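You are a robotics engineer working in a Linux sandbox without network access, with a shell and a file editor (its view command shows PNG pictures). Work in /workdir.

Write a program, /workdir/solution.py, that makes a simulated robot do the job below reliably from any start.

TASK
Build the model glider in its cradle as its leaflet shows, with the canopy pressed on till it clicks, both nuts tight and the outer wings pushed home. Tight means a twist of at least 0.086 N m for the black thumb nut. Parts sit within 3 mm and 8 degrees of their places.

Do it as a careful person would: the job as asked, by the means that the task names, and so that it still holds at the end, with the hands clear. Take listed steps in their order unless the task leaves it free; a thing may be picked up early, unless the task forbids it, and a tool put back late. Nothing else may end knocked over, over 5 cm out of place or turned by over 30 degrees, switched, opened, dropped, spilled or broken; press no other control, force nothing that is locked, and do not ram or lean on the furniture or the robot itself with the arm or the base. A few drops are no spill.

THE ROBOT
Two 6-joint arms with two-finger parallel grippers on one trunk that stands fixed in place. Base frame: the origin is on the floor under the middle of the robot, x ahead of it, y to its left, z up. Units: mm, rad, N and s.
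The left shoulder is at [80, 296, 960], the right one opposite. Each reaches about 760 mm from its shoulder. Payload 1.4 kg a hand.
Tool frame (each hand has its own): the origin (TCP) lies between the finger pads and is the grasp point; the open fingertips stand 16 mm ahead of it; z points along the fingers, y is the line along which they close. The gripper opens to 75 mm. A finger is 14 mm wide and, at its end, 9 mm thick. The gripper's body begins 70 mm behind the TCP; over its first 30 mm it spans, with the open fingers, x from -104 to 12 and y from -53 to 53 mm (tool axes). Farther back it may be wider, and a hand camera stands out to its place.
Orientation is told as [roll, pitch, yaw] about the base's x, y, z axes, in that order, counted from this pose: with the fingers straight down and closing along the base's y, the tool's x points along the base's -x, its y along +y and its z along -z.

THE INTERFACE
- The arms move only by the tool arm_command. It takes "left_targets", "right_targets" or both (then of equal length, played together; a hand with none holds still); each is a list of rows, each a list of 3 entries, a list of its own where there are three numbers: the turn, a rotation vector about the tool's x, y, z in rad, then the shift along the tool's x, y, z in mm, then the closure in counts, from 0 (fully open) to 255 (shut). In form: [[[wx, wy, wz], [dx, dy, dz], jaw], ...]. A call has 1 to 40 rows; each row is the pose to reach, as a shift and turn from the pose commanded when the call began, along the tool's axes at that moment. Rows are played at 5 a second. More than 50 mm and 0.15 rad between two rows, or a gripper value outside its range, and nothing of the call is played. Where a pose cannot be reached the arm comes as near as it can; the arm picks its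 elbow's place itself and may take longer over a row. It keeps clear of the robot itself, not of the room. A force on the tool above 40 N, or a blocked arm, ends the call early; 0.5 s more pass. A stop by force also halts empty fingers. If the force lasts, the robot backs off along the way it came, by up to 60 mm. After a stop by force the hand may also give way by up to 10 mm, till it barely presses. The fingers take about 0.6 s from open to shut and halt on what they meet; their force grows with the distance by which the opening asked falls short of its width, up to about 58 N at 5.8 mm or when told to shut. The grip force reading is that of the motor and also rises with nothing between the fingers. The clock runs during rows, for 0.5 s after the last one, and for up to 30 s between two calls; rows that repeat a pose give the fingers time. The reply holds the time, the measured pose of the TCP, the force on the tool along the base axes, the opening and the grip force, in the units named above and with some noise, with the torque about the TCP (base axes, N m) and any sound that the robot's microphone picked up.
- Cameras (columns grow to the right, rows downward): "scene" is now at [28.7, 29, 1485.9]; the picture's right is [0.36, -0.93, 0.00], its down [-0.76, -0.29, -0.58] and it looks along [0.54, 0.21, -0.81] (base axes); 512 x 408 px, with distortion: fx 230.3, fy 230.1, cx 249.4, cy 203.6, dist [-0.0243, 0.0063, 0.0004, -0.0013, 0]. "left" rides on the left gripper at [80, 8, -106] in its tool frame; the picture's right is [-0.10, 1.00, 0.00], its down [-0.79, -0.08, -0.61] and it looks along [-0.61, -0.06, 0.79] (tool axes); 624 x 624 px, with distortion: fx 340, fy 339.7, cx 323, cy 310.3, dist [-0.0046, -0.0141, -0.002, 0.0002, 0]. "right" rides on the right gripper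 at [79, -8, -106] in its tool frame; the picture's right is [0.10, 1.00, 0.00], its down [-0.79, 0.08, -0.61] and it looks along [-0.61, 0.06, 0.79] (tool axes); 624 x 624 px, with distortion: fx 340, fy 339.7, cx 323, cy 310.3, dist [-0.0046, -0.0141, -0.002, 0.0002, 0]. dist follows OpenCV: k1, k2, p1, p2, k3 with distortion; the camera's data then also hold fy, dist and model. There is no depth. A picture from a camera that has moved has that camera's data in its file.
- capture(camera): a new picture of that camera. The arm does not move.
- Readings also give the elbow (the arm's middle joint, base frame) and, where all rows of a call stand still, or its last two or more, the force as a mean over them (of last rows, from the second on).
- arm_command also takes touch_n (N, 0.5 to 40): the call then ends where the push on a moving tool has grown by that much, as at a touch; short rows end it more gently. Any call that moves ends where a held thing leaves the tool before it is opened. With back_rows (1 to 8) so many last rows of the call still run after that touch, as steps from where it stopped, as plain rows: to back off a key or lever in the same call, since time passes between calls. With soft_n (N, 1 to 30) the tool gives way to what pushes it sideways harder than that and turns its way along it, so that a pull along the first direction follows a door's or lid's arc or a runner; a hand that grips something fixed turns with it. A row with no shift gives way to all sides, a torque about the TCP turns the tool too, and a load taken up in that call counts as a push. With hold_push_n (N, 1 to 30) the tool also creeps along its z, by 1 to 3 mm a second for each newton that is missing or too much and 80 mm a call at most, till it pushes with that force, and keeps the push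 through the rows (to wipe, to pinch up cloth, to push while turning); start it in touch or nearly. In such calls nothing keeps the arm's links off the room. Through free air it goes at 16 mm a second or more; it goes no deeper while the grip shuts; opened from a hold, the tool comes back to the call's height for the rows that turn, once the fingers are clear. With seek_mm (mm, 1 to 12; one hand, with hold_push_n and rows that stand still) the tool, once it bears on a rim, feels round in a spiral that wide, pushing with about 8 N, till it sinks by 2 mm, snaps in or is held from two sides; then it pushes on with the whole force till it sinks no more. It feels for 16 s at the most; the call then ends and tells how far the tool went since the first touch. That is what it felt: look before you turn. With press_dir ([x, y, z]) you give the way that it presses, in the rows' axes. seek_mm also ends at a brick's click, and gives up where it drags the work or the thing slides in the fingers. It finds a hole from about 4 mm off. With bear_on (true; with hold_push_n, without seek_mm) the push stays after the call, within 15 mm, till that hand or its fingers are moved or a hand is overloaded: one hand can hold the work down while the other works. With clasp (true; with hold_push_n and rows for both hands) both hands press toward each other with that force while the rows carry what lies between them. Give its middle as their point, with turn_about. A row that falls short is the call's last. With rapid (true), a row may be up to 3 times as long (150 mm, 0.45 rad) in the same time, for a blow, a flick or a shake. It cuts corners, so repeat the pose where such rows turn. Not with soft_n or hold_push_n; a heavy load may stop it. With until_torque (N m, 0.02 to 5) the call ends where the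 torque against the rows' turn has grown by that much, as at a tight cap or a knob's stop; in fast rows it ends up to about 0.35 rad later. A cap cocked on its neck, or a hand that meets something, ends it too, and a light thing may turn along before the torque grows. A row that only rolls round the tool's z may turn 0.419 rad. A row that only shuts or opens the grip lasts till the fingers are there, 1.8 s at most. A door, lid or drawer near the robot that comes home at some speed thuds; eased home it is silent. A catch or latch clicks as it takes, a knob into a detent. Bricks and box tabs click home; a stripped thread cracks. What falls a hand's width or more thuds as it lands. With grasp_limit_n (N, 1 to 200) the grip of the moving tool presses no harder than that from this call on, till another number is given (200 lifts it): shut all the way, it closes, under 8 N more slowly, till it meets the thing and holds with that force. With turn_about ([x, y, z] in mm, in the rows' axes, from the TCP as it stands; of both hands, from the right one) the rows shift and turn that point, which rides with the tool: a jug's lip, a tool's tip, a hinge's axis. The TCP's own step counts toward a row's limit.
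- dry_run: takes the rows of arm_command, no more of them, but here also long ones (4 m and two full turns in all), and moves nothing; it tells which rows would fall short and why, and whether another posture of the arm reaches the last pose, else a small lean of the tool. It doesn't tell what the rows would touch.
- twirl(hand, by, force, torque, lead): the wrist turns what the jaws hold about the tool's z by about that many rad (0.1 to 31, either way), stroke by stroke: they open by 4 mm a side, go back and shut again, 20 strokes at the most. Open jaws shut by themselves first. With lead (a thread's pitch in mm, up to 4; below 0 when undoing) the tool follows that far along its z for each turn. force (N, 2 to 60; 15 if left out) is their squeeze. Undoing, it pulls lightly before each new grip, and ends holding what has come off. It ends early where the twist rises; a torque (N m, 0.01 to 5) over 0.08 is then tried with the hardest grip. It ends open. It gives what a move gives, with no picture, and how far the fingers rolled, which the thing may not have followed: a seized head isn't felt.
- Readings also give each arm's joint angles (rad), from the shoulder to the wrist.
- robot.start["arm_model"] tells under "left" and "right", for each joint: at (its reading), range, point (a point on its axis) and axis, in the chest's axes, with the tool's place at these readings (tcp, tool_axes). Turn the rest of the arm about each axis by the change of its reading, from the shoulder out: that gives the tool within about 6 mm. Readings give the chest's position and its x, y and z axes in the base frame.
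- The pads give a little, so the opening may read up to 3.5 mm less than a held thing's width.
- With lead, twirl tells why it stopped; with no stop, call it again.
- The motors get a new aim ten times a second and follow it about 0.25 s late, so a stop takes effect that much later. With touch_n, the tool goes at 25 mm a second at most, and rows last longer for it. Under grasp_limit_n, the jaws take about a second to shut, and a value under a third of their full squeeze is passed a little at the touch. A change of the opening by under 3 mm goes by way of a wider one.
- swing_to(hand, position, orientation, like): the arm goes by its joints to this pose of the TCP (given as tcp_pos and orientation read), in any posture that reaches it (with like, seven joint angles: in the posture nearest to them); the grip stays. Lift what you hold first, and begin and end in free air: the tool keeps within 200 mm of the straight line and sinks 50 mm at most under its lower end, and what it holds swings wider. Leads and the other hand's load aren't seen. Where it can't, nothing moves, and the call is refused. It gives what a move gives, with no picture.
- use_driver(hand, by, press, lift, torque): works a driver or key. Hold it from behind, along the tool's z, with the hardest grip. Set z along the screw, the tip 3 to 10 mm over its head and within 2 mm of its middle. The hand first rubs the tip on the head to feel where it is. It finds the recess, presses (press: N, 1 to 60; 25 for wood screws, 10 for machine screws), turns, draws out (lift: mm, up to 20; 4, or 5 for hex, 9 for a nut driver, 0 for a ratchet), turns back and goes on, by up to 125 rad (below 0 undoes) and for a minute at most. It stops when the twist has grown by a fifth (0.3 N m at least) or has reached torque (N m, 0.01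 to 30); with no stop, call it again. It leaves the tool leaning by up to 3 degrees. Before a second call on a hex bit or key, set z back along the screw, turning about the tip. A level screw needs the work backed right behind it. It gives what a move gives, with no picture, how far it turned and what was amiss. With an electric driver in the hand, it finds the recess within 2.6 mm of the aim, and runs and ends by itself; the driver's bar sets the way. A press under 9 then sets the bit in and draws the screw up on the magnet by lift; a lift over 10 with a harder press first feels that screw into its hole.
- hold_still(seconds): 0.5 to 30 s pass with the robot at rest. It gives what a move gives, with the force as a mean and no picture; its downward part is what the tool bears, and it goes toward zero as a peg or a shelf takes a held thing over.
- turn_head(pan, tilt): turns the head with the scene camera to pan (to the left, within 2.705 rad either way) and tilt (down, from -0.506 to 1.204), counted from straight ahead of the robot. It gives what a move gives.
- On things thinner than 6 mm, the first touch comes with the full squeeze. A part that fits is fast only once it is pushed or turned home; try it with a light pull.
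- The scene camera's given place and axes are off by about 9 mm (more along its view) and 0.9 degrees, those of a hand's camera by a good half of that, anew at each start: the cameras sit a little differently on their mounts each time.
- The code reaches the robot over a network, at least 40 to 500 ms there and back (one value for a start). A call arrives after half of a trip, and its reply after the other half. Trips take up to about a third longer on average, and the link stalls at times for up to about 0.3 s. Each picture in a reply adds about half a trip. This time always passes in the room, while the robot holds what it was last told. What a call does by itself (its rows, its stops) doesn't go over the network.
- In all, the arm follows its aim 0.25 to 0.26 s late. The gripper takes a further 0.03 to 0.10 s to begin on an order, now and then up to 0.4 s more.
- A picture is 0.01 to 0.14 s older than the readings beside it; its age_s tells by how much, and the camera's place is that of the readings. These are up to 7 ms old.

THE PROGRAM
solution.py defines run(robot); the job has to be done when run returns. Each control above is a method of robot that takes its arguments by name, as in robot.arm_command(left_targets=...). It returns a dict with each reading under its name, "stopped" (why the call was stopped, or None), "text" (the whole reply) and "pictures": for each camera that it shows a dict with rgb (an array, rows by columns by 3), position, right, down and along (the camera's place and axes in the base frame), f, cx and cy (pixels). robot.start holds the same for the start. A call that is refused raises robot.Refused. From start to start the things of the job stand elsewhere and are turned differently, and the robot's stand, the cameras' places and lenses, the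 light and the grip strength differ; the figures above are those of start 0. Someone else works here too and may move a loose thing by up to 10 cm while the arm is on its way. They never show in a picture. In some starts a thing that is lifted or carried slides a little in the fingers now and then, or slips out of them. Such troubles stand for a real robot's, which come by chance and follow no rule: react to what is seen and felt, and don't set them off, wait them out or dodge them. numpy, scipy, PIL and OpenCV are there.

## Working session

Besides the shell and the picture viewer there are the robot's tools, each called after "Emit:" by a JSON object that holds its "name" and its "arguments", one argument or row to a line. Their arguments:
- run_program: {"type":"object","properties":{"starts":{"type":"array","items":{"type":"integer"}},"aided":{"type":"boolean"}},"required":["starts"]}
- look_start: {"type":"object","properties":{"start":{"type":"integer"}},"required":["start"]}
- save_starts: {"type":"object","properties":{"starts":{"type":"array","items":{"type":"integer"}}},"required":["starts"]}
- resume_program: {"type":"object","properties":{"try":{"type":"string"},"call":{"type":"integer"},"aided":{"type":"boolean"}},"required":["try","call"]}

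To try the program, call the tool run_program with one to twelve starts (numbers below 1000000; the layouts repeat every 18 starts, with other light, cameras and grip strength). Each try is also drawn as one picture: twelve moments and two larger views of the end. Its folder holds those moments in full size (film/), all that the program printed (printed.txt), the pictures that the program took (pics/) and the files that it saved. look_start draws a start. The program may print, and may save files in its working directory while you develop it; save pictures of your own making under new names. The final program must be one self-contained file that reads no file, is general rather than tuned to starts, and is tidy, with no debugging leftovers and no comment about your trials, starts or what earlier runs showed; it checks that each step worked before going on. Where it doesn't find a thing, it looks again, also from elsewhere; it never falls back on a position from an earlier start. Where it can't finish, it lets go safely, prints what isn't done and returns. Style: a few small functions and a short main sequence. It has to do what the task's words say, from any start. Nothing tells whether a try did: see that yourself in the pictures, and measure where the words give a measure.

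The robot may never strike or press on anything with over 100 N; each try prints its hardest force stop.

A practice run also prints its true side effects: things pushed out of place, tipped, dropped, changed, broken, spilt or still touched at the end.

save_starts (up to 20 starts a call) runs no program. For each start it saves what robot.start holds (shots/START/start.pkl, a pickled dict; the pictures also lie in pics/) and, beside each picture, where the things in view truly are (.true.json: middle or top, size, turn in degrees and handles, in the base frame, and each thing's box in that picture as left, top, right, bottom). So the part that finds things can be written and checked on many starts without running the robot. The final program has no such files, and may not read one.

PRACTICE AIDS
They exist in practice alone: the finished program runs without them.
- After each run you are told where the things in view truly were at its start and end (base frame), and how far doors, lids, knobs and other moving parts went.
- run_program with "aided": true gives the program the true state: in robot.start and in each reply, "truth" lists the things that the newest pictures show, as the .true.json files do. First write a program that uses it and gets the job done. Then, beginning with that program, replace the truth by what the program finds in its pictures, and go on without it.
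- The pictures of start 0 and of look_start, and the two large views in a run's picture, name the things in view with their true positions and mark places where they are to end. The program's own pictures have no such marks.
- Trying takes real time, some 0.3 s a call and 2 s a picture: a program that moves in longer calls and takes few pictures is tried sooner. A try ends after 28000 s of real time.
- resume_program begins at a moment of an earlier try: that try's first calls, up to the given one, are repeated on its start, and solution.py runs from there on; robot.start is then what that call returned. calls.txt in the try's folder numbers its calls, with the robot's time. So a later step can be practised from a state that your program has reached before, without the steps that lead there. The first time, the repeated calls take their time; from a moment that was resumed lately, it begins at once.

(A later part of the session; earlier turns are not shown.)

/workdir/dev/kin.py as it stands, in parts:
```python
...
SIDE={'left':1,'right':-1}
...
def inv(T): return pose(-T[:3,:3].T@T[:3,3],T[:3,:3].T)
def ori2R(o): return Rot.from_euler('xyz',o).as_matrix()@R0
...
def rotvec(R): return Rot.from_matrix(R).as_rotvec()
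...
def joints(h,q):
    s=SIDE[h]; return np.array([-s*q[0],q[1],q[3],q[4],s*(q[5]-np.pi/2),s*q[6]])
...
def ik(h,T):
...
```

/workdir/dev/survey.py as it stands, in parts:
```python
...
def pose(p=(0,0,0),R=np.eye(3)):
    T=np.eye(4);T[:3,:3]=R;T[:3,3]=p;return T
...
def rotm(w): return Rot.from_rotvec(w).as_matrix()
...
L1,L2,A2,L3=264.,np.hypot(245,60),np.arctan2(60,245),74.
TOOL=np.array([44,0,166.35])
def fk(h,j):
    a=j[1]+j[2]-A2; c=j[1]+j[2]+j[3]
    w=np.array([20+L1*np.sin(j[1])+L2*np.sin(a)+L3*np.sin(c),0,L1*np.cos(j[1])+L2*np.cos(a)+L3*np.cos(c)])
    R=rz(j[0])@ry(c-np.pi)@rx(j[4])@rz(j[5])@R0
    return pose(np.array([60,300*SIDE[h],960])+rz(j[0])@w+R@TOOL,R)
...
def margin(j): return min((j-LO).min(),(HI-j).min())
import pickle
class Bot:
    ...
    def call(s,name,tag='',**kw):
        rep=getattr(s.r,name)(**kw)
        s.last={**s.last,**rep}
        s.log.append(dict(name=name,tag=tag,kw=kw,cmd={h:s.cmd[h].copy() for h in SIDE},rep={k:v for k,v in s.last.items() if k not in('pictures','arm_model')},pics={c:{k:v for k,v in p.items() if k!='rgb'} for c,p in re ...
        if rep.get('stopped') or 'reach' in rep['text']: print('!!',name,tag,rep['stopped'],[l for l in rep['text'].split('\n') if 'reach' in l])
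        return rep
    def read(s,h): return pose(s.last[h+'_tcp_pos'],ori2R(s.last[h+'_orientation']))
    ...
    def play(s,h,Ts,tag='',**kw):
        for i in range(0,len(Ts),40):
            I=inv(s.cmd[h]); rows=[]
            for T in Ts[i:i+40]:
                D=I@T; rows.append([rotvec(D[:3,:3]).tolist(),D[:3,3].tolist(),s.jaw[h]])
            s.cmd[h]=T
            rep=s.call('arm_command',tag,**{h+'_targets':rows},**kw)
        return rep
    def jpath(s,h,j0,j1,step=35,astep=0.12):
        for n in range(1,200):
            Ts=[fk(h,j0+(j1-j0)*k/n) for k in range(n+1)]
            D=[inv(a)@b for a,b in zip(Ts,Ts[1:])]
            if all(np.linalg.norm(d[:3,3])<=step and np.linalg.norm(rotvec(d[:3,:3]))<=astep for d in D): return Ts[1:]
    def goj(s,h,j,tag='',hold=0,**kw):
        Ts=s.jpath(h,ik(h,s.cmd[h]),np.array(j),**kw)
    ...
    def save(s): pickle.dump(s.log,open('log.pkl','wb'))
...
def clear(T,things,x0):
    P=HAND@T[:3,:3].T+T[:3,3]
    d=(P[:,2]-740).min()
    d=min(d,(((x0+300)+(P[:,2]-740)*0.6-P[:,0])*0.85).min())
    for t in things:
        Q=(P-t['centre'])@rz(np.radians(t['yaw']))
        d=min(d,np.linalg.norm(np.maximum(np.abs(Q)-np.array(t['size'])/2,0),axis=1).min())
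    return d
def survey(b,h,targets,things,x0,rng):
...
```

```bash
cd /workdir; python3 - <<'EOF'
import sys,pickle,glob; sys.path.insert(0,'/workdir/dev')
from kin import *
np.set_printoptions(precision=3,suppress=True,linewidth=160)
L=pickle.load(open(sorted(glob.glob('/workdir/runs/*/log.pkl'))[-1],'rb'))
for h in ('right','left'):
  n=0
  for i,l in enumerate(L):
    if l['name']=='arm_command' and h+'_targets' in l['kw']:
        r=l['rep'];ex=[x for x in r['text'].split('\n') if not x.startswith(('left_','right_','chest','head','time')) and 'allow a turn' not in x]
        e=np.array(r[h+'_tcp_pos'])-l['cmd'][h][:3,3]
        if ex or np.linalg.norm(e)>10:
            print(i,h,len(l['kw'][h+'_targets']),ex,e,'from',ik(h,L[i-1]['cmd'][h]),'to',ik(h,l['cmd'][h]),'got',joints(h,r[h+'_joint angles']));n+=1
            if n>2: break
EOF
```

```text
5 right 12 ["right hand out of reach, approached as far as the arm can: row 9 (row 9: the arm would meet the robot's body; short by 18.0 mm and 0.105 rad)"] [ 6.527 13.886 11.939] from [ 0.888 -0.081  1.842  1.3   -0.55  -1.786] to [ 1.262 -0.36   2.813  0.296 -1.01  -1.157] got [ 1.211 -0.311  2.683  0.422 -0.949 -1.241]
9 right 15 [] [10.82  -6.927  3.804] from [ 0.311 -0.418  2.091  1.071  0.001  0.272] to [ 0.608  0.464  1.262  1.449 -0.138  1.264] got [ 0.543  0.527  1.134  1.527 -0.061  1.26 ]
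11 right 16 [] [-8.821  1.394 -6.256] from [ 0.608  0.464  1.262  1.449 -0.138  1.264] to [-0.606  0.343  1.756  1.362  0.818  1.842] got [-0.627  0.354  1.784  1.36   0.833  1.782]
115 left 15 ['hardest press of base, trunk or arm so far: 34 N', 'stops so far: 1, the hardest at 49 N'] [-0.239  2.68  -1.524] from [ 0.656  0.089  1.652  1.4   -0.    -0.656] to [ 0.54  -0.009  2.733  0.445 -1.048 -1.473] got [ 0.55   0.009  2.721  0.461 -1.04  -1.487]
117 left 18 ['hardest press of base, trunk or arm so far: 34 N', 'stops so far: 1, the hardest at 49 N'] [0.231 0.716 1.242] from [ 0.54  -0.009  2.733  0.445 -1.048 -1.473] to [-0.074  0.419  1.425  1.233 -0.594 -1.437] got [-0.072  0.412  1.431  1.227 -0.594 -1.436]
119 left 14 ['hardest press of base, trunk or arm so far: 34 N', 'stops so far: 1, the hardest at 49 N'] [-0.013  0.841 -0.516] from [-0.074  0.419  1.425  1.233 -0.594 -1.437] to [-0.993 -0.295  2.422  0.58   0.441  0.02 ] got [-0.988 -0.29   2.419  0.586  0.434  0.014]
```

```bash
cd /workdir
python3 - <<'EOF'
import sys,pickle,glob; sys.path.insert(0,'/workdir/dev')
from kin import *
np.set_printoptions(precision=3,suppress=True,linewidth=160)
L=pickle.load(open(sorted(glob.glob('/workdir/runs/*/log.pkl'))[-1],'rb'))
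h='right'
for k in (7,8,9):
  C=L[4]['cmd'][h]; r=L[5]['kw']['right_targets'][k]; C=C@pose(r[1],rotm(r[0]))
  if k==8: print('row9',C[:3,3],'W',C[:3,3]-C[:3,:3]@TOOL,'cam',C[:3,3]+C[:3,:3]@[80,0,-106])
  for i in (7,9,11):
    r=L[i]['kw']['right_targets'][-1]; C=C@pose(r[1],rotm(r[0]))
    print(k+1,i,np.array(L[i]['rep']['right_tcp_pos'])-C[:3,3])
s=open('/workdir/dev/base1.py').read()
s=s.replace("""            rep=s.call('arm_command',tag,**{h+'_targets':rows},**kw)
""","""            rep=s.call('arm_command',tag,**{h+'_targets':rows},**kw)
            m=re.search(r'as far as the arm can: row (\\d+)',rep['text'])
            if m:
                k=i+int(m.group(1))-1; s.cmd[h]=Ts[k]
                if k: s.play(h,[Ts[k-1]]*2)
                return None
            if rep['stopped'] or np.linalg.norm(s.read(h)[:3,3]-T[:3,3])>25: s.save(); raise RuntimeError('off course')
""").replace("import pickle","import pickle,re")
open('/workdir/dev/base1.py','w').write(s)
v=open('/workdir/dev/survey.py').read()
v=s+v[v.index("CAM={"):]
v=v.replace("    d=(P[:,2]-740).min()\n","    d=min((P[:,2]-740).min(),P[:,0].min()-130)\n")
open('/workdir/dev/survey.py','w').write(v)
o=open('/workdir/solution.py').read()
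open('/workdir/solution.py','w').write(v+o[o.index('\nTHINGS='):])
EOF
```

```text
8 7 [ 1.212 -0.268 -1.968]
8 9 [-0.438 -3.435  0.833]
8 11 [-2.411 -1.007 -1.565]
row9 [ 230.973 -157.486  867.661] W [ 107.857 -150.207  987.652] cam [  99.974 -144.582  850.086]
9 7 [7.369 3.406 3.515]
9 9 [10.82  -6.927  3.804]
9 11 [-8.821  1.394 -6.256]
10 7 [7.369 3.406 3.515]
10 9 [10.82  -6.927  3.804]
10 11 [-8.821  1.394 -6.256]
```

Emit:
{"name": "run_program", "arguments": {
  "starts": [14],
  "aided": true
}}

```text
start 14: the program ran to its end; ended at 501 s after 203 calls; force stops 0; side effects: none; picture: runs/008_start14/film.png
truly, at the start (base frame, mm): white fuselage middle [434.0, -367.0, 783.0], turned -85.0 degrees; brass nose weight middle [412.0, -18.0, 752.0], turned 35.0 degrees; yellow flight battery middle [278.0, 230.0, 752.0], turned 5.0 degrees; white wing centre middle [380.0, -193.0, 763.0], turned -105.0 degrees; orange tailplane middle [464.0, -216.0, 761.0], turned -105.0 degrees; grey motor pod middle [410.0, 271.0, 769.0], turned 176.0 degrees; blue fin middle [496.0, 38.0, 782.0], turned -84.0 degrees; red outer wing middle [257.0, -231.0, 763.0], turned -86.0 degrees; green outer wing middle [263.0, 89.0, 763.0], turned -81.0 degrees; blue canopy middle [359.0, 57.0, 751.0], turned -16.0 degrees; black thumb nut middle [357.0, 161.0, 745.0], turned -165.0 degrees; black thumb nut middle [546.0, 84.0, 745.0], turned 158.0 degrees; red wing's holder middle [257.0, -219.0, 749.0], turned -86.0 degrees; tailplane holder middle [423.0, -205.0, 749.0], turned -105.0 degrees; wing jig middle [339.0, 530.0, 763.0], turned -90.0 degrees; fuselage holder middle [440.0, -367.0, 756.0], turned -85.0 degrees
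truly, at the end (base frame, mm): white fuselage middle [434.0, -367.0, 783.0], turned -85.0 degrees; brass nose weight middle [412.0, -18.0, 752.0], turned 35.0 degrees; yellow flight battery middle [278.0, 230.0, 752.0], turned 5.0 degrees; white wing centre middle [380.0, -193.0, 763.0], turned -105.0 degrees; orange tailplane middle [464.0, -216.0, 761.0], turned -105.0 degrees; grey motor pod middle [410.0, 271.0, 769.0], turned 176.0 degrees; blue fin middle [496.0, 38.0, 782.0], turned -84.0 degrees; red outer wing middle [257.0, -231.0, 763.0], turned -86.0 degrees; green outer wing middle [263.0, 89.0, 763.0], turned -81.0 degrees; blue canopy middle [359.0, 57.0, 751.0], turned -16.0 degrees; black thumb nut middle [357.0, 161.0, 745.0], turned -165.0 degrees; black thumb nut middle [546.0, 84.0, 745.0], turned 158.0 degrees; wing jig middle [339.0, 530.0, 763.0], turned -90.0 degrees; brass joiner tube middle [477.0, 530.0, 762.0], turned -90.0 degrees; fuselage holder middle [440.0, -367.0, 756.0], turned -85.0 degrees; spruce spar middle [500.0, 530.0, 761.0], turned -90.0 degrees
skip nose
skip red
skip all
skip all
skip battery
```

```bash
cd /workdir; cat > dev/data.py <<'EOF'
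import numpy as np, pickle, glob, cv2, json
from kin import *
def load(run):
    """list of dicts: img, cam (4x4 read pose), K, dist, hand, tag, q, tool"""
    L=pickle.load(open(f'/workdir/runs/{run}/log.pkl','rb'))
    fs=[f for f in sorted(glob.glob(f'/workdir/runs/{run}/pics/*.png'),key=lambda f:int(f.split('/')[-1].split('_')[0])) if not f.split('/')[-1].startswith('000')]
    out=[];k=0
    for i,l in enumerate(L):
        for c,p in l['pics'].items():
            f=fs[k];k+=1; assert c in f
            d=dict(file=f,hand=c,tag=l['tag'],cam=pose(p['position'],np.array([p['right'],p['down'],p['along']]).T),K=np.array([[p['f'],0,p['cx']],[0,p['fy'],p['cy']],[0,0,1]]),dist=np.array(p['dist']),rep=l['rep'],i=i)
            d['cam'][:3,:3]=Rot.from_matrix(d['cam'][:3,:3]).as_matrix()
            if c!='scene':
                d['q']=joints(c,l['rep'][c+'_joint angles']);d['tool']=pose(l['rep'][c+'_tcp_pos'],ori2R(l['rep'][c+'_orientation']));d['cmd']=l['cmd'][c]
            out.append(d)
    return out
def img(d): return cv2.imread(d['file'])[...,::-1].copy()
def project(d,P,cam=None):
    cam=d['cam'] if cam is None else cam
    c=(np.asarray(P,float)-cam[:3,3])@cam[:3,:3]; z=np.maximum(c[...,2],1e-3); x=c[...,0]/z;y=c[...,1]/z
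    k1,k2,p1,p2,k3=d['dist'];r=np.minimum(x*x+y*y,2.5);g=1+k1*r+k2*r*r
    u=x*g+2*p1*x*y+p2*(r+2*x*x);v=y*g+p1*(r+2*y*y)+2*p2*x*y
    K=d['K'];return np.stack([K[0,0]*u+K[0,2],K[1,1]*v+K[1,2]],-1)
def norm(d,uv): return cv2.undistortPoints(np.asarray(uv,float).reshape(-1,1,2),d['K'],d['dist']).reshape(-1,2)
EOF
cat > dev/sfm.py <<'EOF'
import sys; sys.path.insert(0,'/workdir/dev')
from data import *
run=sys.argv[1]
D=[d for d in load(run) if d['hand']!='scene']
masks={}
for h in SIDE:
    S=np.array([img(d).max(2) for d in D if d['hand']==h])
    if len(S)==0: continue
    m=(np.percentile(S,70,axis=0)<95).astype('u1'); m[:250]=0
    m=cv2.dilate(cv2.morphologyEx(m,cv2.MORPH_CLOSE,np.ones((21,21))),np.ones((21,21)))
    masks[h]=(1-m)*255
sift=cv2.SIFT_create(2500,contrastThreshold=0.012)
F=[]
for d in D:
    im=img(d); g=cv2.cvtColor(im,cv2.COLOR_RGB2GRAY)
    m=masks[d['hand']].copy(); 
    kp,de=sift.detectAndCompute(g,m)
    de=np.sqrt(de/de.sum(1,keepdims=True))
    uv=np.array([k.pt for k in kp])-0.25
    F.append((uv,norm(d,uv),de.astype('f4')))
M={}
for i in range(len(D)):
  for j in range(i+1,len(D)):
    A,B=D[i]['cam'],D[j]['cam']
    if A[:3,2]@B[:3,2]<0.2: continue
    S=F[i][2]@F[j][2].T
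    b=S.argmax(1);a=np.arange(len(b));s1=S[a,b];mut=S.argmax(0)[b]==a;S[a,b]=-1;s2=S.max(1)
    ok=mut&(np.sqrt(np.maximum(2-2*s1,0))<0.78*np.sqrt(2-2*s2))
    a,b=a[ok],b[ok]
    if len(a)<12: continue
    ra=np.c_[F[i][1][a],np.ones(len(a))]@A[:3,:3].T;rb=np.c_[F[j][1][b],np.ones(len(a))]@B[:3,:3].T
    ra/=np.linalg.norm(ra,axis=1)[:,None];rb/=np.linalg.norm(rb,axis=1)[:,None]
    t=B[:3,3]-A[:3,3];t/=np.linalg.norm(t);n=np.cross(t,ra);n/=np.linalg.norm(n,axis=1)[:,None]
    ok=np.abs((n*rb).sum(1))<0.16
    a,b=a[ok],b[ok]
    if len(a)<12: continue
    E,inl=cv2.findEssentialMat(F[i][1][a],F[j][1][b],np.eye(3),cv2.RANSAC,0.999,1.0/340)
    if E is None or inl.sum()<11: continue
    M[i,j]=(a[inl[:,0]>0],b[inl[:,0]>0])
print(len(M),'pairs')
pickle.dump((F,M),open(f'/tmp/feat_{run}.pkl','wb'))
EOF
time python3 dev/sfm.py 008_start14
cat > dev/ba.py <<'EOF'
import sys; sys.path.insert(0,'/workdir/dev')
from data import *
import scipy.sparse as sp, scipy.sparse.linalg as sla
np.set_printoptions(precision=2,suppress=True,linewidth=160)
run=sys.argv[1]
D=[d for d in load(run) if d['hand']!='scene']
F,M=pickle.load(open(f'/tmp/feat_{run}.pkl','rb'))
par={}
def find(x):
    while par.setdefault(x,x)!=x: par[x]=par[par[x]];x=par[x]
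    return x
mem={}
for (i,j),(a,b) in sorted(M.items(),key=lambda kv:-len(kv[1][0])):
    for x,y in zip(a,b):
        u,v=find((i,x)),find((j,y))
        if u==v: continue
        mu,mv=mem.setdefault(u,{u[0]:u[1]}),mem.setdefault(v,{v[0]:v[1]})
        if set(mu)&set(mv): continue
        par[u]=v;mv.update(mu);del mem[u]
tracks=[t for t in mem.values() if len(t)>=3]
C=np.array([d['cam'] for d in D]);C0=C.copy()
ci=np.array([i for t in tracks for i in t]);pi=np.array([k for k,t in enumerate(tracks) for i in t]);ob=np.array([F[i][1][x] for t in tracks for i,x in t.items()])
def tri(C,w):
    r=np.einsum('nij,nj->ni',C[ci,:3,:3],np.c_[ob,np.ones(len(ob))]);r/=np.linalg.norm(r,axis=1)[:,None]
    A=(np.eye(3)-r[:,:,None]*r[:,None])*w[:,None,None];H=np.zeros((len(tracks),3,3));g=np.zeros((len(tracks),3))
    np.add.at(H,pi,A);np.add.at(g,pi,np.einsum('nij,nj->ni',A,C[ci,:3,3]))
    return np.linalg.solve(H+1e-7*np.eye(3),g[...,None])[...,0]
X=tri(C,np.ones(len(ob)))
def sk(v): 
    K=np.zeros((len(v),3,3));K[:,0,1]=-v[:,2];K[:,0,2]=v[:,1];K[:,1,2]=-v[:,0];return K-K.transpose(0,2,1)
for it,sc in enumerate([30]*4+[15]*3+[8]*3+[4]*3+[2]*4+[1]*5+[.6]*8):
    R=C[ci,:3,:3];c=np.einsum('nji,nj->ni',R,X[pi]-C[ci,:3,3]);z=np.maximum(c[:,2],30)
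    e=(c[:,:2]/z[:,None]-ob)*340;n=np.linalg.norm(e,axis=1);w=1/(1+(n/sc)**2)/max(sc,1)**2*(c[:,2]>60)
    Jp=np.zeros((len(z),2,3));Jp[:,0,0]=Jp[:,1,1]=340/z;Jp[:,:,2]=-340*c[:,:2]/z[:,None]**2
    JX=Jp@R.transpose(0,2,1);JC=np.concatenate([-JX,Jp@sk(c)],2)
    N=len(D);rows=np.arange(2*len(z)).reshape(-1,2,1);sw=np.sqrt(w)[:,None,None]
    A=sp.csr_matrix(((JC*sw).ravel(),(np.broadcast_to(rows,JC.shape).ravel(),np.broadcast_to((ci*6)[:,None,None]+np.arange(6),JC.shape).ravel())),shape=(2*len(z),6*N))
    B=sp.csr_matrix(((JX*sw).ravel(),(np.broadcast_to(rows,JX.shape).ravel(),np.broadcast_to((pi*3)[:,None,None]+np.arange(3),JX.shape).ravel())),shape=(2*len(z),3*len(X)))
    r=(e*sw[:,0]).ravel()
    V=np.zeros((len(X),3,3));np.add.at(V,pi,(JX*sw).transpose(0,2,1)@(JX*sw));V+=np.eye(3)*(1e-7+1e-4*np.trace(V,axis1=1,axis2=2)[:,None,None])
    Vi=sp.bsr_matrix((np.linalg.inv(V),np.arange(len(X)),np.arange(len(X)+1))).tocsr()
    W=A.T@B;pw=np.tile([1/64]*3+[1/.06**2]*3,N)*.3
    pe=np.concatenate([np.r_[C[k,:3,3]-C0[k,:3,3],rotvec(C0[k,:3,:3].T@C[k,:3,:3])] for k in range(N)])
    S=(A.T@A-W@Vi@W.T).toarray()+np.diag(pw);g=A.T@r-W@(Vi@(B.T@r))+pw*pe
    dc=-np.linalg.solve(S,g);dx=-Vi@(B.T@r+W.T@dc)
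    X+=dx.reshape(-1,3)
    for k,v in enumerate(dc.reshape(-1,6)): C[k,:3,3]+=v[:3];C[k,:3,:3]=C[k,:3,:3]@rotm(v[3:])
print(len(tracks),'tracks','median',np.median(n),'inl',(n<1.5).mean())
cnt=np.bincount(ci[n<1.5],minlength=N);cov=np.sqrt(np.diag(np.linalg.inv(S))).reshape(-1,6)
good=np.bincount(pi[n<1.5],minlength=len(X))>=3
pickle.dump(dict(C=C,cnt=cnt,X=X[good],obs=(ci,pi,ob,n),Xall=X),open(f'/workdir/dev/ba_{run}.pkl','wb'))
for k,d in enumerate(D):
    if k%4==0 or cnt[k]<25: print(k,d['hand'][0],d['tag'],cnt[k],'dp',C[k,:3,3]-C0[k,:3,3],'dr(tool)',np.degrees(d['tool'][:3,:3].T@rotvec(C[k,:3,:3]@C0[k,:3,:3].T)),'q',d['q'])
EOF
time python3 dev/ba.py 008_start14
```

```text
1125 pairs
3484 tracks median 0.32271537881023604 inl 0.8463738105802889
0 r all 275 dp [-4.36 -0.85  3.03] dr(tool) [ 1.4   0.82 -1.1 ] q [ 0.71  0.21  1.77  1.09 -0.45 -1.67]
4 r all 204 dp [-1.91 -0.08  0.38] dr(tool) [ 0.3  -1.85 -0.21] q [-0.16  0.14  1.81  1.17  0.36  1.96]
8 r fus 150 dp [-0.59  0.03  2.04] dr(tool) [-0.97 -1.55 -0.51] q [ 0.18  0.34  1.52  1.29 -0.13  1.59]
12 r nose 111 dp [-5.14  9.82  3.06] dr(tool) [ 0.64  2.22 -1.47] q [ 0.31  0.18  2.33  0.64 -0.95 -1.28]
16 r seat 111 dp [-9.    8.56  1.99] dr(tool) [ 0.27  2.18 -1.82] q [ 0.18  0.35  2.11  0.26 -0.97 -1.02]
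20 r tail 105 dp [-8.46  3.13  3.12] dr(tool) [-0.38  1.97 -1.92] q [ 0.24  0.62  1.77  0.13 -0.92 -0.56]
21 r tail 20 dp [-11.7   -1.39   1.65] dr(tool) [-1.96  1.63 -0.29] q [-0.2   0.56  1.65  0.23  0.12 -0.16]
24 r centre 103 dp [-0.28  5.18  6.48] dr(tool) [ 1.53  1.37 -0.86] q [ 0.42  0.54  1.82  1.03 -0.58 -1.97]
28 r centre 55 dp [ 9.19 -4.58  3.7 ] dr(tool) [ 0.65 -1.52 -0.6 ] q [0.17 0.78 1.48 1.34 0.64 1.87]
32 r tailplane 33 dp [ 6.76 -1.94  6.01] dr(tool) [-1.73 -0.63 -0.62] q [ 0.51  1.01  1.05  1.28 -0.32  1.08]
36 r red 48 dp [11.17 -5.4   6.46] dr(tool) [ 0.26 -1.26 -0.08] q [0.59 0.41 1.93 1.28 0.27 1.71]
40 r cradle 337 dp [-3.07 -8.67 -1.47] dr(tool) [-0.5   1.18 -0.99] q [ 0.39 -0.08  2.6  -0.23  0.21 -0.02]
44 r block 25 dp [ 8.99 -1.49  3.96] dr(tool) [-1.78  0.71 -0.57] q [ 0.98  0.66  1.5   1.03 -0.15  1.03]
46 r block 23 dp [ 9.49 -4.12  1.5 ] dr(tool) [ 0.73 -0.85 -0.22] q [0.52 0.7  1.5  1.27 0.58 1.98]
48 r post 310 dp [-6.05 -5.87 -0.19] dr(tool) [ 0.79  1.23 -2.48] q [ 0.68  0.76  1.51  0.32 -0.9  -1.1 ]
52 r leaflet 73 dp [ 2.08 -3.77  3.58] dr(tool) [-1.22 -1.03 -1.23] q [ 0.54  0.94  1.    0.8  -0.27  1.89]
56 l cradle 97 dp [-3.98  1.49 -0.99] dr(tool) [ 0.11  1.33 -0.91] q [-0.26  0.62  1.79  0.41 -1.03 -1.5 ]
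60 l weight 181 dp [-3.35  0.41 -1.52] dr(tool) [-0.18  1.57 -0.6 ] q [-0.42  0.46  2.17 -0.18 -0.85 -0.68]
64 l fin 228 dp [-3.11  3.35 -5.53] dr(tool) [-0.34  1.46 -0.17] q [-0.68  0.5   1.82  0.27 -0.02 -1.01]
68 l fin 98 dp [ 5.21 -2.22 -3.18] dr(tool) [-0.31 -1.03 -1.08] q [-0.27  0.79  1.31  0.97 -0.22  1.75]
72 l canopy 56 dp [-2.07  0.98 -5.73] dr(tool) [-1.65  0.77 -0.98] q [-0.74  0.99  0.93  1.23  0.06 -0.1 ]
76 l green 171 dp [-0.79 -0.39 -3.66] dr(tool) [ 0.04  1.21 -0.46] q [-0.24 -0.11  2.72  0.12 -0.95 -1.31]
80 l nut 30 dp [-2.86  2.07  1.39] dr(tool) [-0.62  1.68 -0.92] q [-0.34  0.72  1.58  1.2  -0.45 -1.73]
82 l nut 2 dp [-1.83  0.07  2.79] dr(tool) [-1.89 -1.31  1.34] q [-0.29  0.94  1.32  1.15 -0.14  0.31]
84 l battery 50 dp [-1.57  2.06  1.7 ] dr(tool) [-0.48  1.76 -0.98] q [-0.25  0.51  1.82  1.32 -0.41 -1.97]
88 l pod 138 dp [-0.59 -5.92  0.74] dr(tool) [-0.24  0.49 -0.43] q [ 0.22  0.44  1.95  0.82 -0.85 -1.57]
92 l pod 108 dp [ 7.08 -2.37 -1.64] dr(tool) [-0.11 -0.18 -0.92] q [-0.1   0.09  2.46 -0.05  0.32  0.67]
96 l leaflet 406 dp [ 1.57 -2.56 -2.34] dr(tool) [-0.22  0.32  0.25] q [-0.49  0.68  1.78 -0.38  0.3   0.13]
real	1m28.092s
user	2m19.527s
sys	0m5.816s

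real	0m5.722s
user	0m5.735s
sys	0m0.232s
```

```bash
cd /workdir; cat > dev/errfit.py <<'EOF'
import sys; sys.path.insert(0,'/workdir/dev')
from data import *
from scipy.optimize import least_squares
np.set_printoptions(precision=2,suppress=True,linewidth=170)
def torques(h,j):
    def U(j):
        a=j[1]+j[2]-A2
        e=L1*np.cos(j[1]);w=e+L2*np.cos(a);T=fk(h,j)
        return 9.81e-3*(1.4*e*.5+1.0*(e+w)/2+0.45*w+0.4*((T[:3,3]-T[:3,:3]@TOOL)[2]-960)+0.7*((T@[-44,0,-100,1])[2]-960)+0.08*((T@[80,0,-106,1])[2]-960))
    return np.array([-(U(j+1e-4*e)-U(j-1e-4*e))/2e-4 for e in np.eye(6)])
if __name__=='__main__':
  run=sys.argv[1]
  D=[d for d in load(run) if d['hand']!='scene']
  B=pickle.load(open(f'/workdir/dev/ba_{run}.pkl','rb'))
  for k,d in enumerate(D):
    d['true']=B['C'][k];d['cnt']=B['cnt'][k];d['j']=ik(d['hand'],d['tool']);d['tau']=torques(d['hand'],d['j']);d['mount']=inv(d['tool'])@d['cam']
    d['dir']=np.sign(d['j']-D[k-1]['j']) if k and D[k-1]['hand']==d['hand'] else np.zeros(6)
  G=[d for d in D if d['cnt']>45]
  for h in SIDE: print(h,np.mean([d['mount'][:3,3] for d in D if d['hand']==h],0),np.std([d['mount'][:3,3] for d in D if d['hand']==h],0))
  def model(x,d,terms):
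    o=7+(d['hand']=='left')*(6+6*len(terms));p=x[o:]
    j=d['j'].copy()
    for i,t in enumerate(terms): j=j+p[6+6*i:12+6*i]*1e-3*{'o':1,'c':d['tau'],'b':np.tanh(d['tau']/0.05),'d':d['dir'],'s':np.sin(d['j']),'k':np.cos(d['j'])}[t]
    T=fk(d['hand'],j)@d['mount']@pose(p[:3],rotm(p[3:6]*1e-3))
    return pose(rotm(x[3:6]*1e-3)@(T[:3,3]-[400,0,900])*(1+x[6]*1e-3)+[400,0,900]+x[:3],rotm(x[3:6]*1e-3)@T[:3,:3])
  def err(x,terms): return np.array([np.r_[model(x,d,terms)[:3,3]-d['true'][:3,3],d['tool'][:3,:3].T@rotvec(model(x,d,terms)[:3,:3]@d['true'][:3,:3].T)*200] for d in G])
  for terms in ('','o','oc','ob','ocb','ocbd','ocbsk'):
    n=7+2*(6+6*len(terms))
    r=least_squares(lambda x:np.r_[err(x,terms).ravel(),x*0.02],np.zeros(n),loss='soft_l1',max_nfev=12)
    e=err(r.x,terms);print(terms,'rms',np.sqrt((e**2).mean(0)),'med',np.median(np.abs(e),0))
    if terms in('ocb','ocbd'):
        print(r.x[:7]);print(r.x[7:].reshape(2,-1,6))
EOF
time python3 dev/errfit.py 008_start14
```

```text
left [  79.49    7.74 -106.86] [0.37 0.61 0.25]
right [  79.64   -7.73 -106.69] [0.33 0.72 0.33]
 rms [1.98 3.7  2.38 2.83 3.14 2.39] med [1.12 2.45 1.44 1.34 1.76 1.16]
o rms [1.05 1.06 0.89 0.66 0.78 0.71] med [0.59 0.72 0.51 0.36 0.38 0.43]
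oc rms [0.6  0.98 0.73 0.45 0.39 0.46] med [0.37 0.45 0.28 0.34 0.22 0.35]
ob rms [0.78 1.   0.84 0.48 0.42 0.51] med [0.54 0.58 0.45 0.29 0.21 0.32]
ocb rms [0.59 0.96 0.71 0.41 0.34 0.45] med [0.44 0.46 0.28 0.34 0.22 0.34]
[  6.57   4.37   4.6    6.37 -35.31   0.1   -8.68]
[[[ -2.12   4.14  -8.38   4.09  10.05  -8.04]
  [-18.74   3.9   -0.21  31.1   27.84  16.82]
  [  0.     0.57   1.01   8.21   7.66  -5.22]
  [ -0.     3.88  -0.21   1.74   1.92   2.2 ]]

 [[ -4.13  -2.35   2.76   6.19  10.17  -7.36]
  [ -7.36  -0.97   2.97  10.89  -0.89  10.87]
  [  0.     1.14   0.21   5.88   5.44   1.88]
  [  0.    -0.98   2.97   2.71   1.62   2.05]]]
ocbd rms [0.46 0.77 0.68 0.29 0.31 0.29] med [0.32 0.25 0.28 0.2  0.15 0.13]
[  6.34   4.72   4.03   6.51 -35.89   0.45  -8.15]
[[[ -2.6    5.2   -8.92   3.95  11.38  -9.57]
  [-19.14   4.77  -0.35  30.19  27.72  14.92]
  [  0.     0.55   1.08   6.36  12.77  -3.22]
  [  0.     4.78  -0.4    1.99   1.01   0.37]
  [ -2.68  -0.83  -0.25  -0.    -0.12  -0.23]]

 [[ -4.2   -1.55   2.36   5.87  10.4   -7.08]
  [ -8.17   0.98   0.96  11.87  -1.56  11.13]
  [  0.     0.98   0.52   4.89   3.73   1.75]
  [  0.     0.96   0.96   2.34   2.51   0.89]
  [ -2.39  -0.31  -0.54  -0.81  -0.34  -0.31]]]
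ocbsk rms [0.55 0.96 0.7  0.37 0.32 0.39] med [0.35 0.49 0.27 0.27 0.14 0.26]
real	3m29.414s
user	3m37.173s
sys	0m0.180s
```

```bash
cd /workdir
cat > dev/geo.py <<'EOF'
import sys; sys.path.insert(0,'/workdir/dev')
from data import *
np.set_printoptions(precision=2,suppress=True,linewidth=170)
def survey(name='/workdir/dev/cams14.pkl'):
    D=[d for d in load('008_start14') if d['hand']!='scene']
    C=pickle.load(open(name,'rb'))
    for d,c in zip(D,C): d['read']=d['cam'];d['cam']=c
    return D
def ortho(d,O,u,v,ur,vr,s=5,grid=10,label=''):
    """rectify onto plane O+a*u+b*v ; a to the right, b upward"""
    A,B=np.meshgrid(np.arange(ur[0],ur[1],1/s),np.arange(vr[1],vr[0],-1/s))
    uv=project(d,np.array(O)+A[...,None]*np.array(u)+B[...,None]*np.array(v)).astype('f4')
    im=cv2.remap(img(d),uv[...,0],uv[...,1],cv2.INTER_CUBIC)
    if grid:
      for a in range(int(np.ceil(ur[0]/grid))*grid,int(ur[1]),grid):
        x=int(round((a-ur[0])*s))
        for b in range(int(np.ceil(vr[0]/grid))*grid,int(vr[1]),grid):
            cv2.drawMarker(im,(x,int(round((vr[1]-b)*s))),(255,0,255),cv2.MARKER_CROSS,4)
        if (a//grid)%2==0: cv2.putText(im,str(a),(x-10,im.shape[0]-4),0,0.38,(0,255,255))
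      for b in range(int(np.ceil(vr[0]/grid))*grid,int(vr[1]),grid): cv2.putText(im,str(b),(0,int((vr[1]-b)*s)+4),0,0.38,(0,255,255))
    cv2.putText(im,label,(30,12),0,0.45,(255,255,0))
    return im
def best(D,P,dirn,n=1,tags=None):
    sc=[]
    for k,d in enumerate(D):
        uv=project(d,np.array(P,float));r=np.array(P)-d['cam'][:3,3];L=np.linalg.norm(r)
        if r@d['cam'][:3,2]>0 and 30<uv[0]<594 and 20<uv[1]<285: sc.append((-(-r@np.array(dirn)/L)**5*abs(r@np.array(dirn)/L)/L,k))
    return [k for s,k in sorted(sc,key=lambda t:t[0])[:n]]
def save(ims,out='/tmp/m1.png',cols=1):
    rows=[ims[i:i+cols] for i in range(0,len(ims),cols)]
    rows=[np.hstack([np.pad(i,((0,max(x.shape[0] for x in r)-i.shape[0]+2),(0,2),(0,0))) for i in r]) for r in rows]
    W=max(r.shape[1] for r in rows)
    cv2.imwrite(out,np.vstack([np.pad(r,((0,0),(0,W-r.shape[1]),(0,0))) for r in rows])[...,::-1])
def tri(D,obs):
    H=np.zeros((3,3));g=np.zeros(3)
    for k,uv in obs:
        d=D[k];r=d['cam'][:3,:3]@np.r_[norm(d,uv)[0],1];r/=np.linalg.norm(r);A=np.eye(3)-np.outer(r,r);H+=A;g+=A@d['cam'][:3,3]
    return np.linalg.solve(H,g)
EOF
python3 - <<'EOF'
import sys; sys.path.insert(0,'/workdir/dev')
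from geo import *
B=pickle.load(open('/workdir/dev/ba_008_start14.pkl','rb'));X=B['X'];C=B['C'].copy()
f=X[(np.abs(X[:,2])<60)&(np.abs(X[:,:2]).max(1)<1200)];w=np.ones(len(f))
for i in range(30):
    A=np.c_[f[:,:2],np.ones(len(f))];c=np.linalg.lstsq(A*w[:,None],f[:,2]*w,rcond=None)[0];e=f[:,2]-A@c;w=1/np.sqrt(1+(e/3)**2)
print(len(f),c*[1e3,1e3,1],np.median(abs(e)))
n=np.array([-c[0],-c[1],1]);n/=np.linalg.norm(n);R=rotm(np.cross(n,[0,0,1]));o=np.array([400,0,900.])
G=pose(o-R@o,R);X=X@R.T+G[:3,3];C=G@C
print('floor',np.median((f@R.T+G[:3,3])[:,2]))
t=X[(X[:,0]>200)&(X[:,0]<600)&(abs(X[:,1])<420)&(abs(X[:,2]-770)<60)]
print(np.histogram(t[:,2],np.arange(720,800,2)))
pickle.dump(C,open('/workdir/dev/cams14.pkl','wb'))
D=survey()
save([ortho(D[k],[0,0,748],[1,0,0],[0,1,0],(260,620),(-120,-10),s=3.5,label=str(k)) for k in best(D,[430,-65,748],[0,0,1],3)])
EOF
```

```text
113 [23.55 10.05  2.6 ] 1.6698910469951347
floor 12.284701214208626
(array([ 0,  0,  0,  0,  0,  0,  1,  0,  0,  2,  4, 12, 23, 19, 31, 38, 33, 25, 24, 24, 47, 33, 42, 21, 17, 21, 23, 17,  7, 13,  3,  9, 20,  8, 21, 16,  5,  1,  1]), array([720, 722, 724, 726, 728, 730, 732, 734, 736, 738, 740, 742, 744, 746, 748, 750, 752, 754, 756, 758, 760, 762, 764, 766, 768, 770, 772, 774, 776, 778, 780, 782,
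       784, 786, 788, 790, 792, 794, 796, 798]))
```

View /tmp/m1.png

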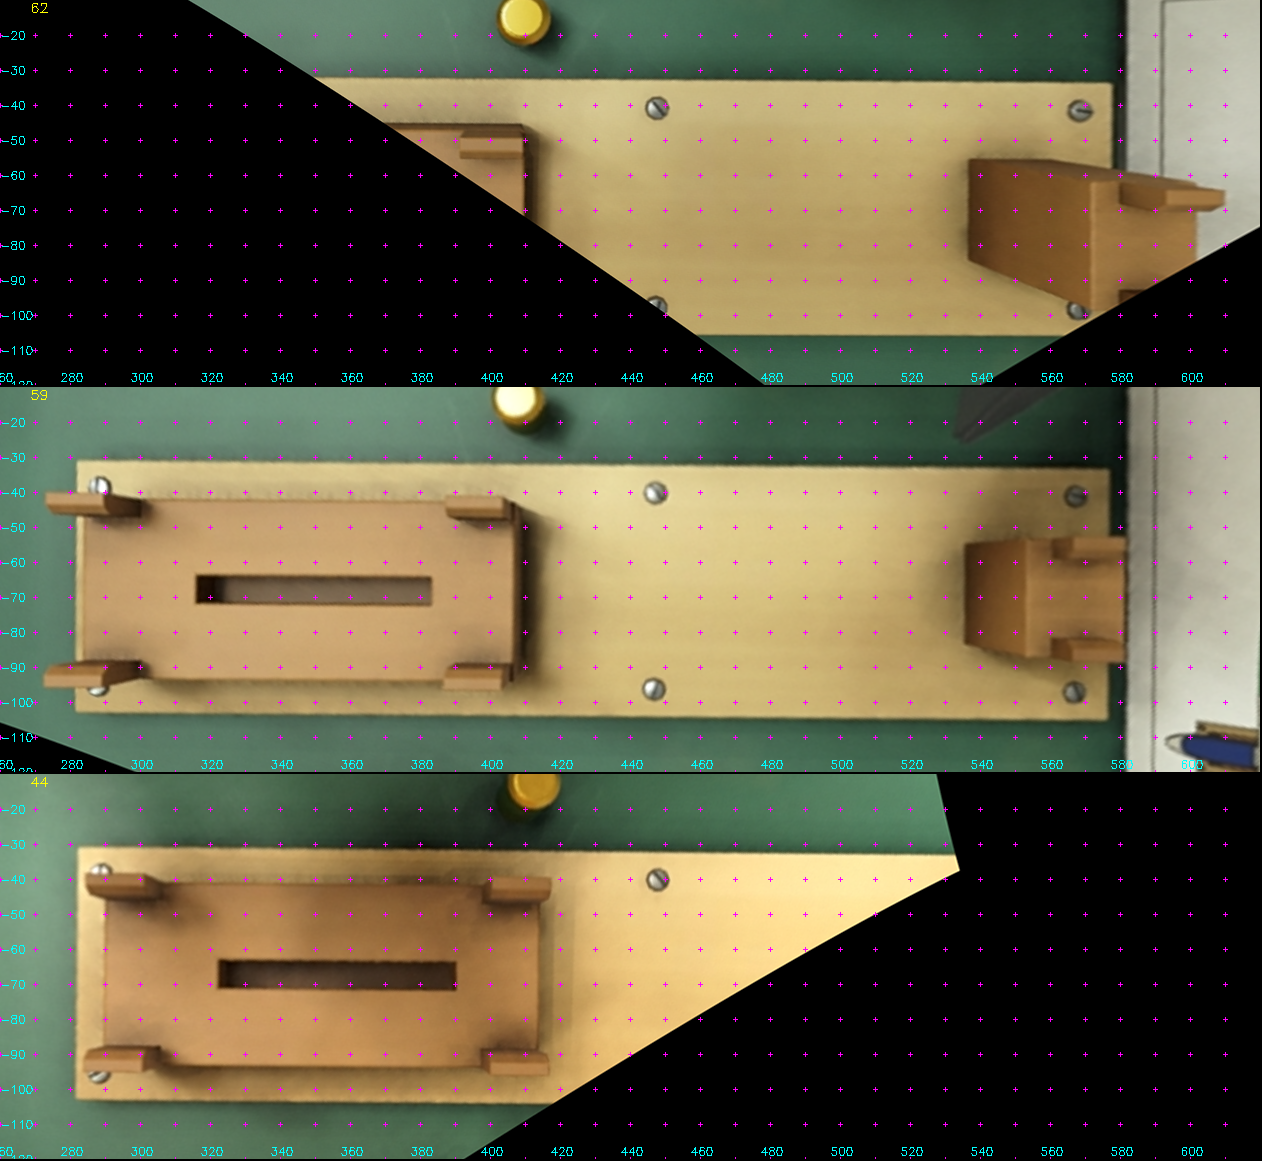

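```bash
cd /workdir; python3 - <<'EOF'
import sys; sys.path.insert(0,'/workdir/dev')
from geo import *
D=survey()
a=np.radians(4.6);u=np.array([np.cos(a),np.sin(a),0]);v=np.array([-u[1],u[0],0]);z=np.array([0,0,1.])
O=np.array([431,-369,0.])
ims=[]
k=best(D,O+u*-100+z*785,z,1)[0];ims.append(ortho(D[k],O+z*785,u,v,(-185,0),(-27,27),s=5,label=f'{k} z785'))
k=best(D,O+u*0+z*803,z,1)[0];ims.append(ortho(D[k],O+z*803,u,v,(-60,125),(-27,27),s=5,label=f'{k} z803'))
k=best(D,O+u*140+z*803,z,1)[0];ims.append(ortho(D[k],O+z*803,u,v,(0,185),(-27,27),s=5,label=f'{k} z803'))
for x in (-100,0,120):
  for sg in (1,-1):
    k=best(D,O+u*x+z*785,v*sg*.95+z*.3,1)[0];ims.append(ortho(D[k],O,u,z,(x-92,x+93),(735,830),s=5,label=f'{k} y0 from {sg}'))
save([ims[0],ims[1],ims[2],np.zeros((2,2,3),'u1')]+ims[3:],cols=2)
EOF
```

```text
(no output)
```

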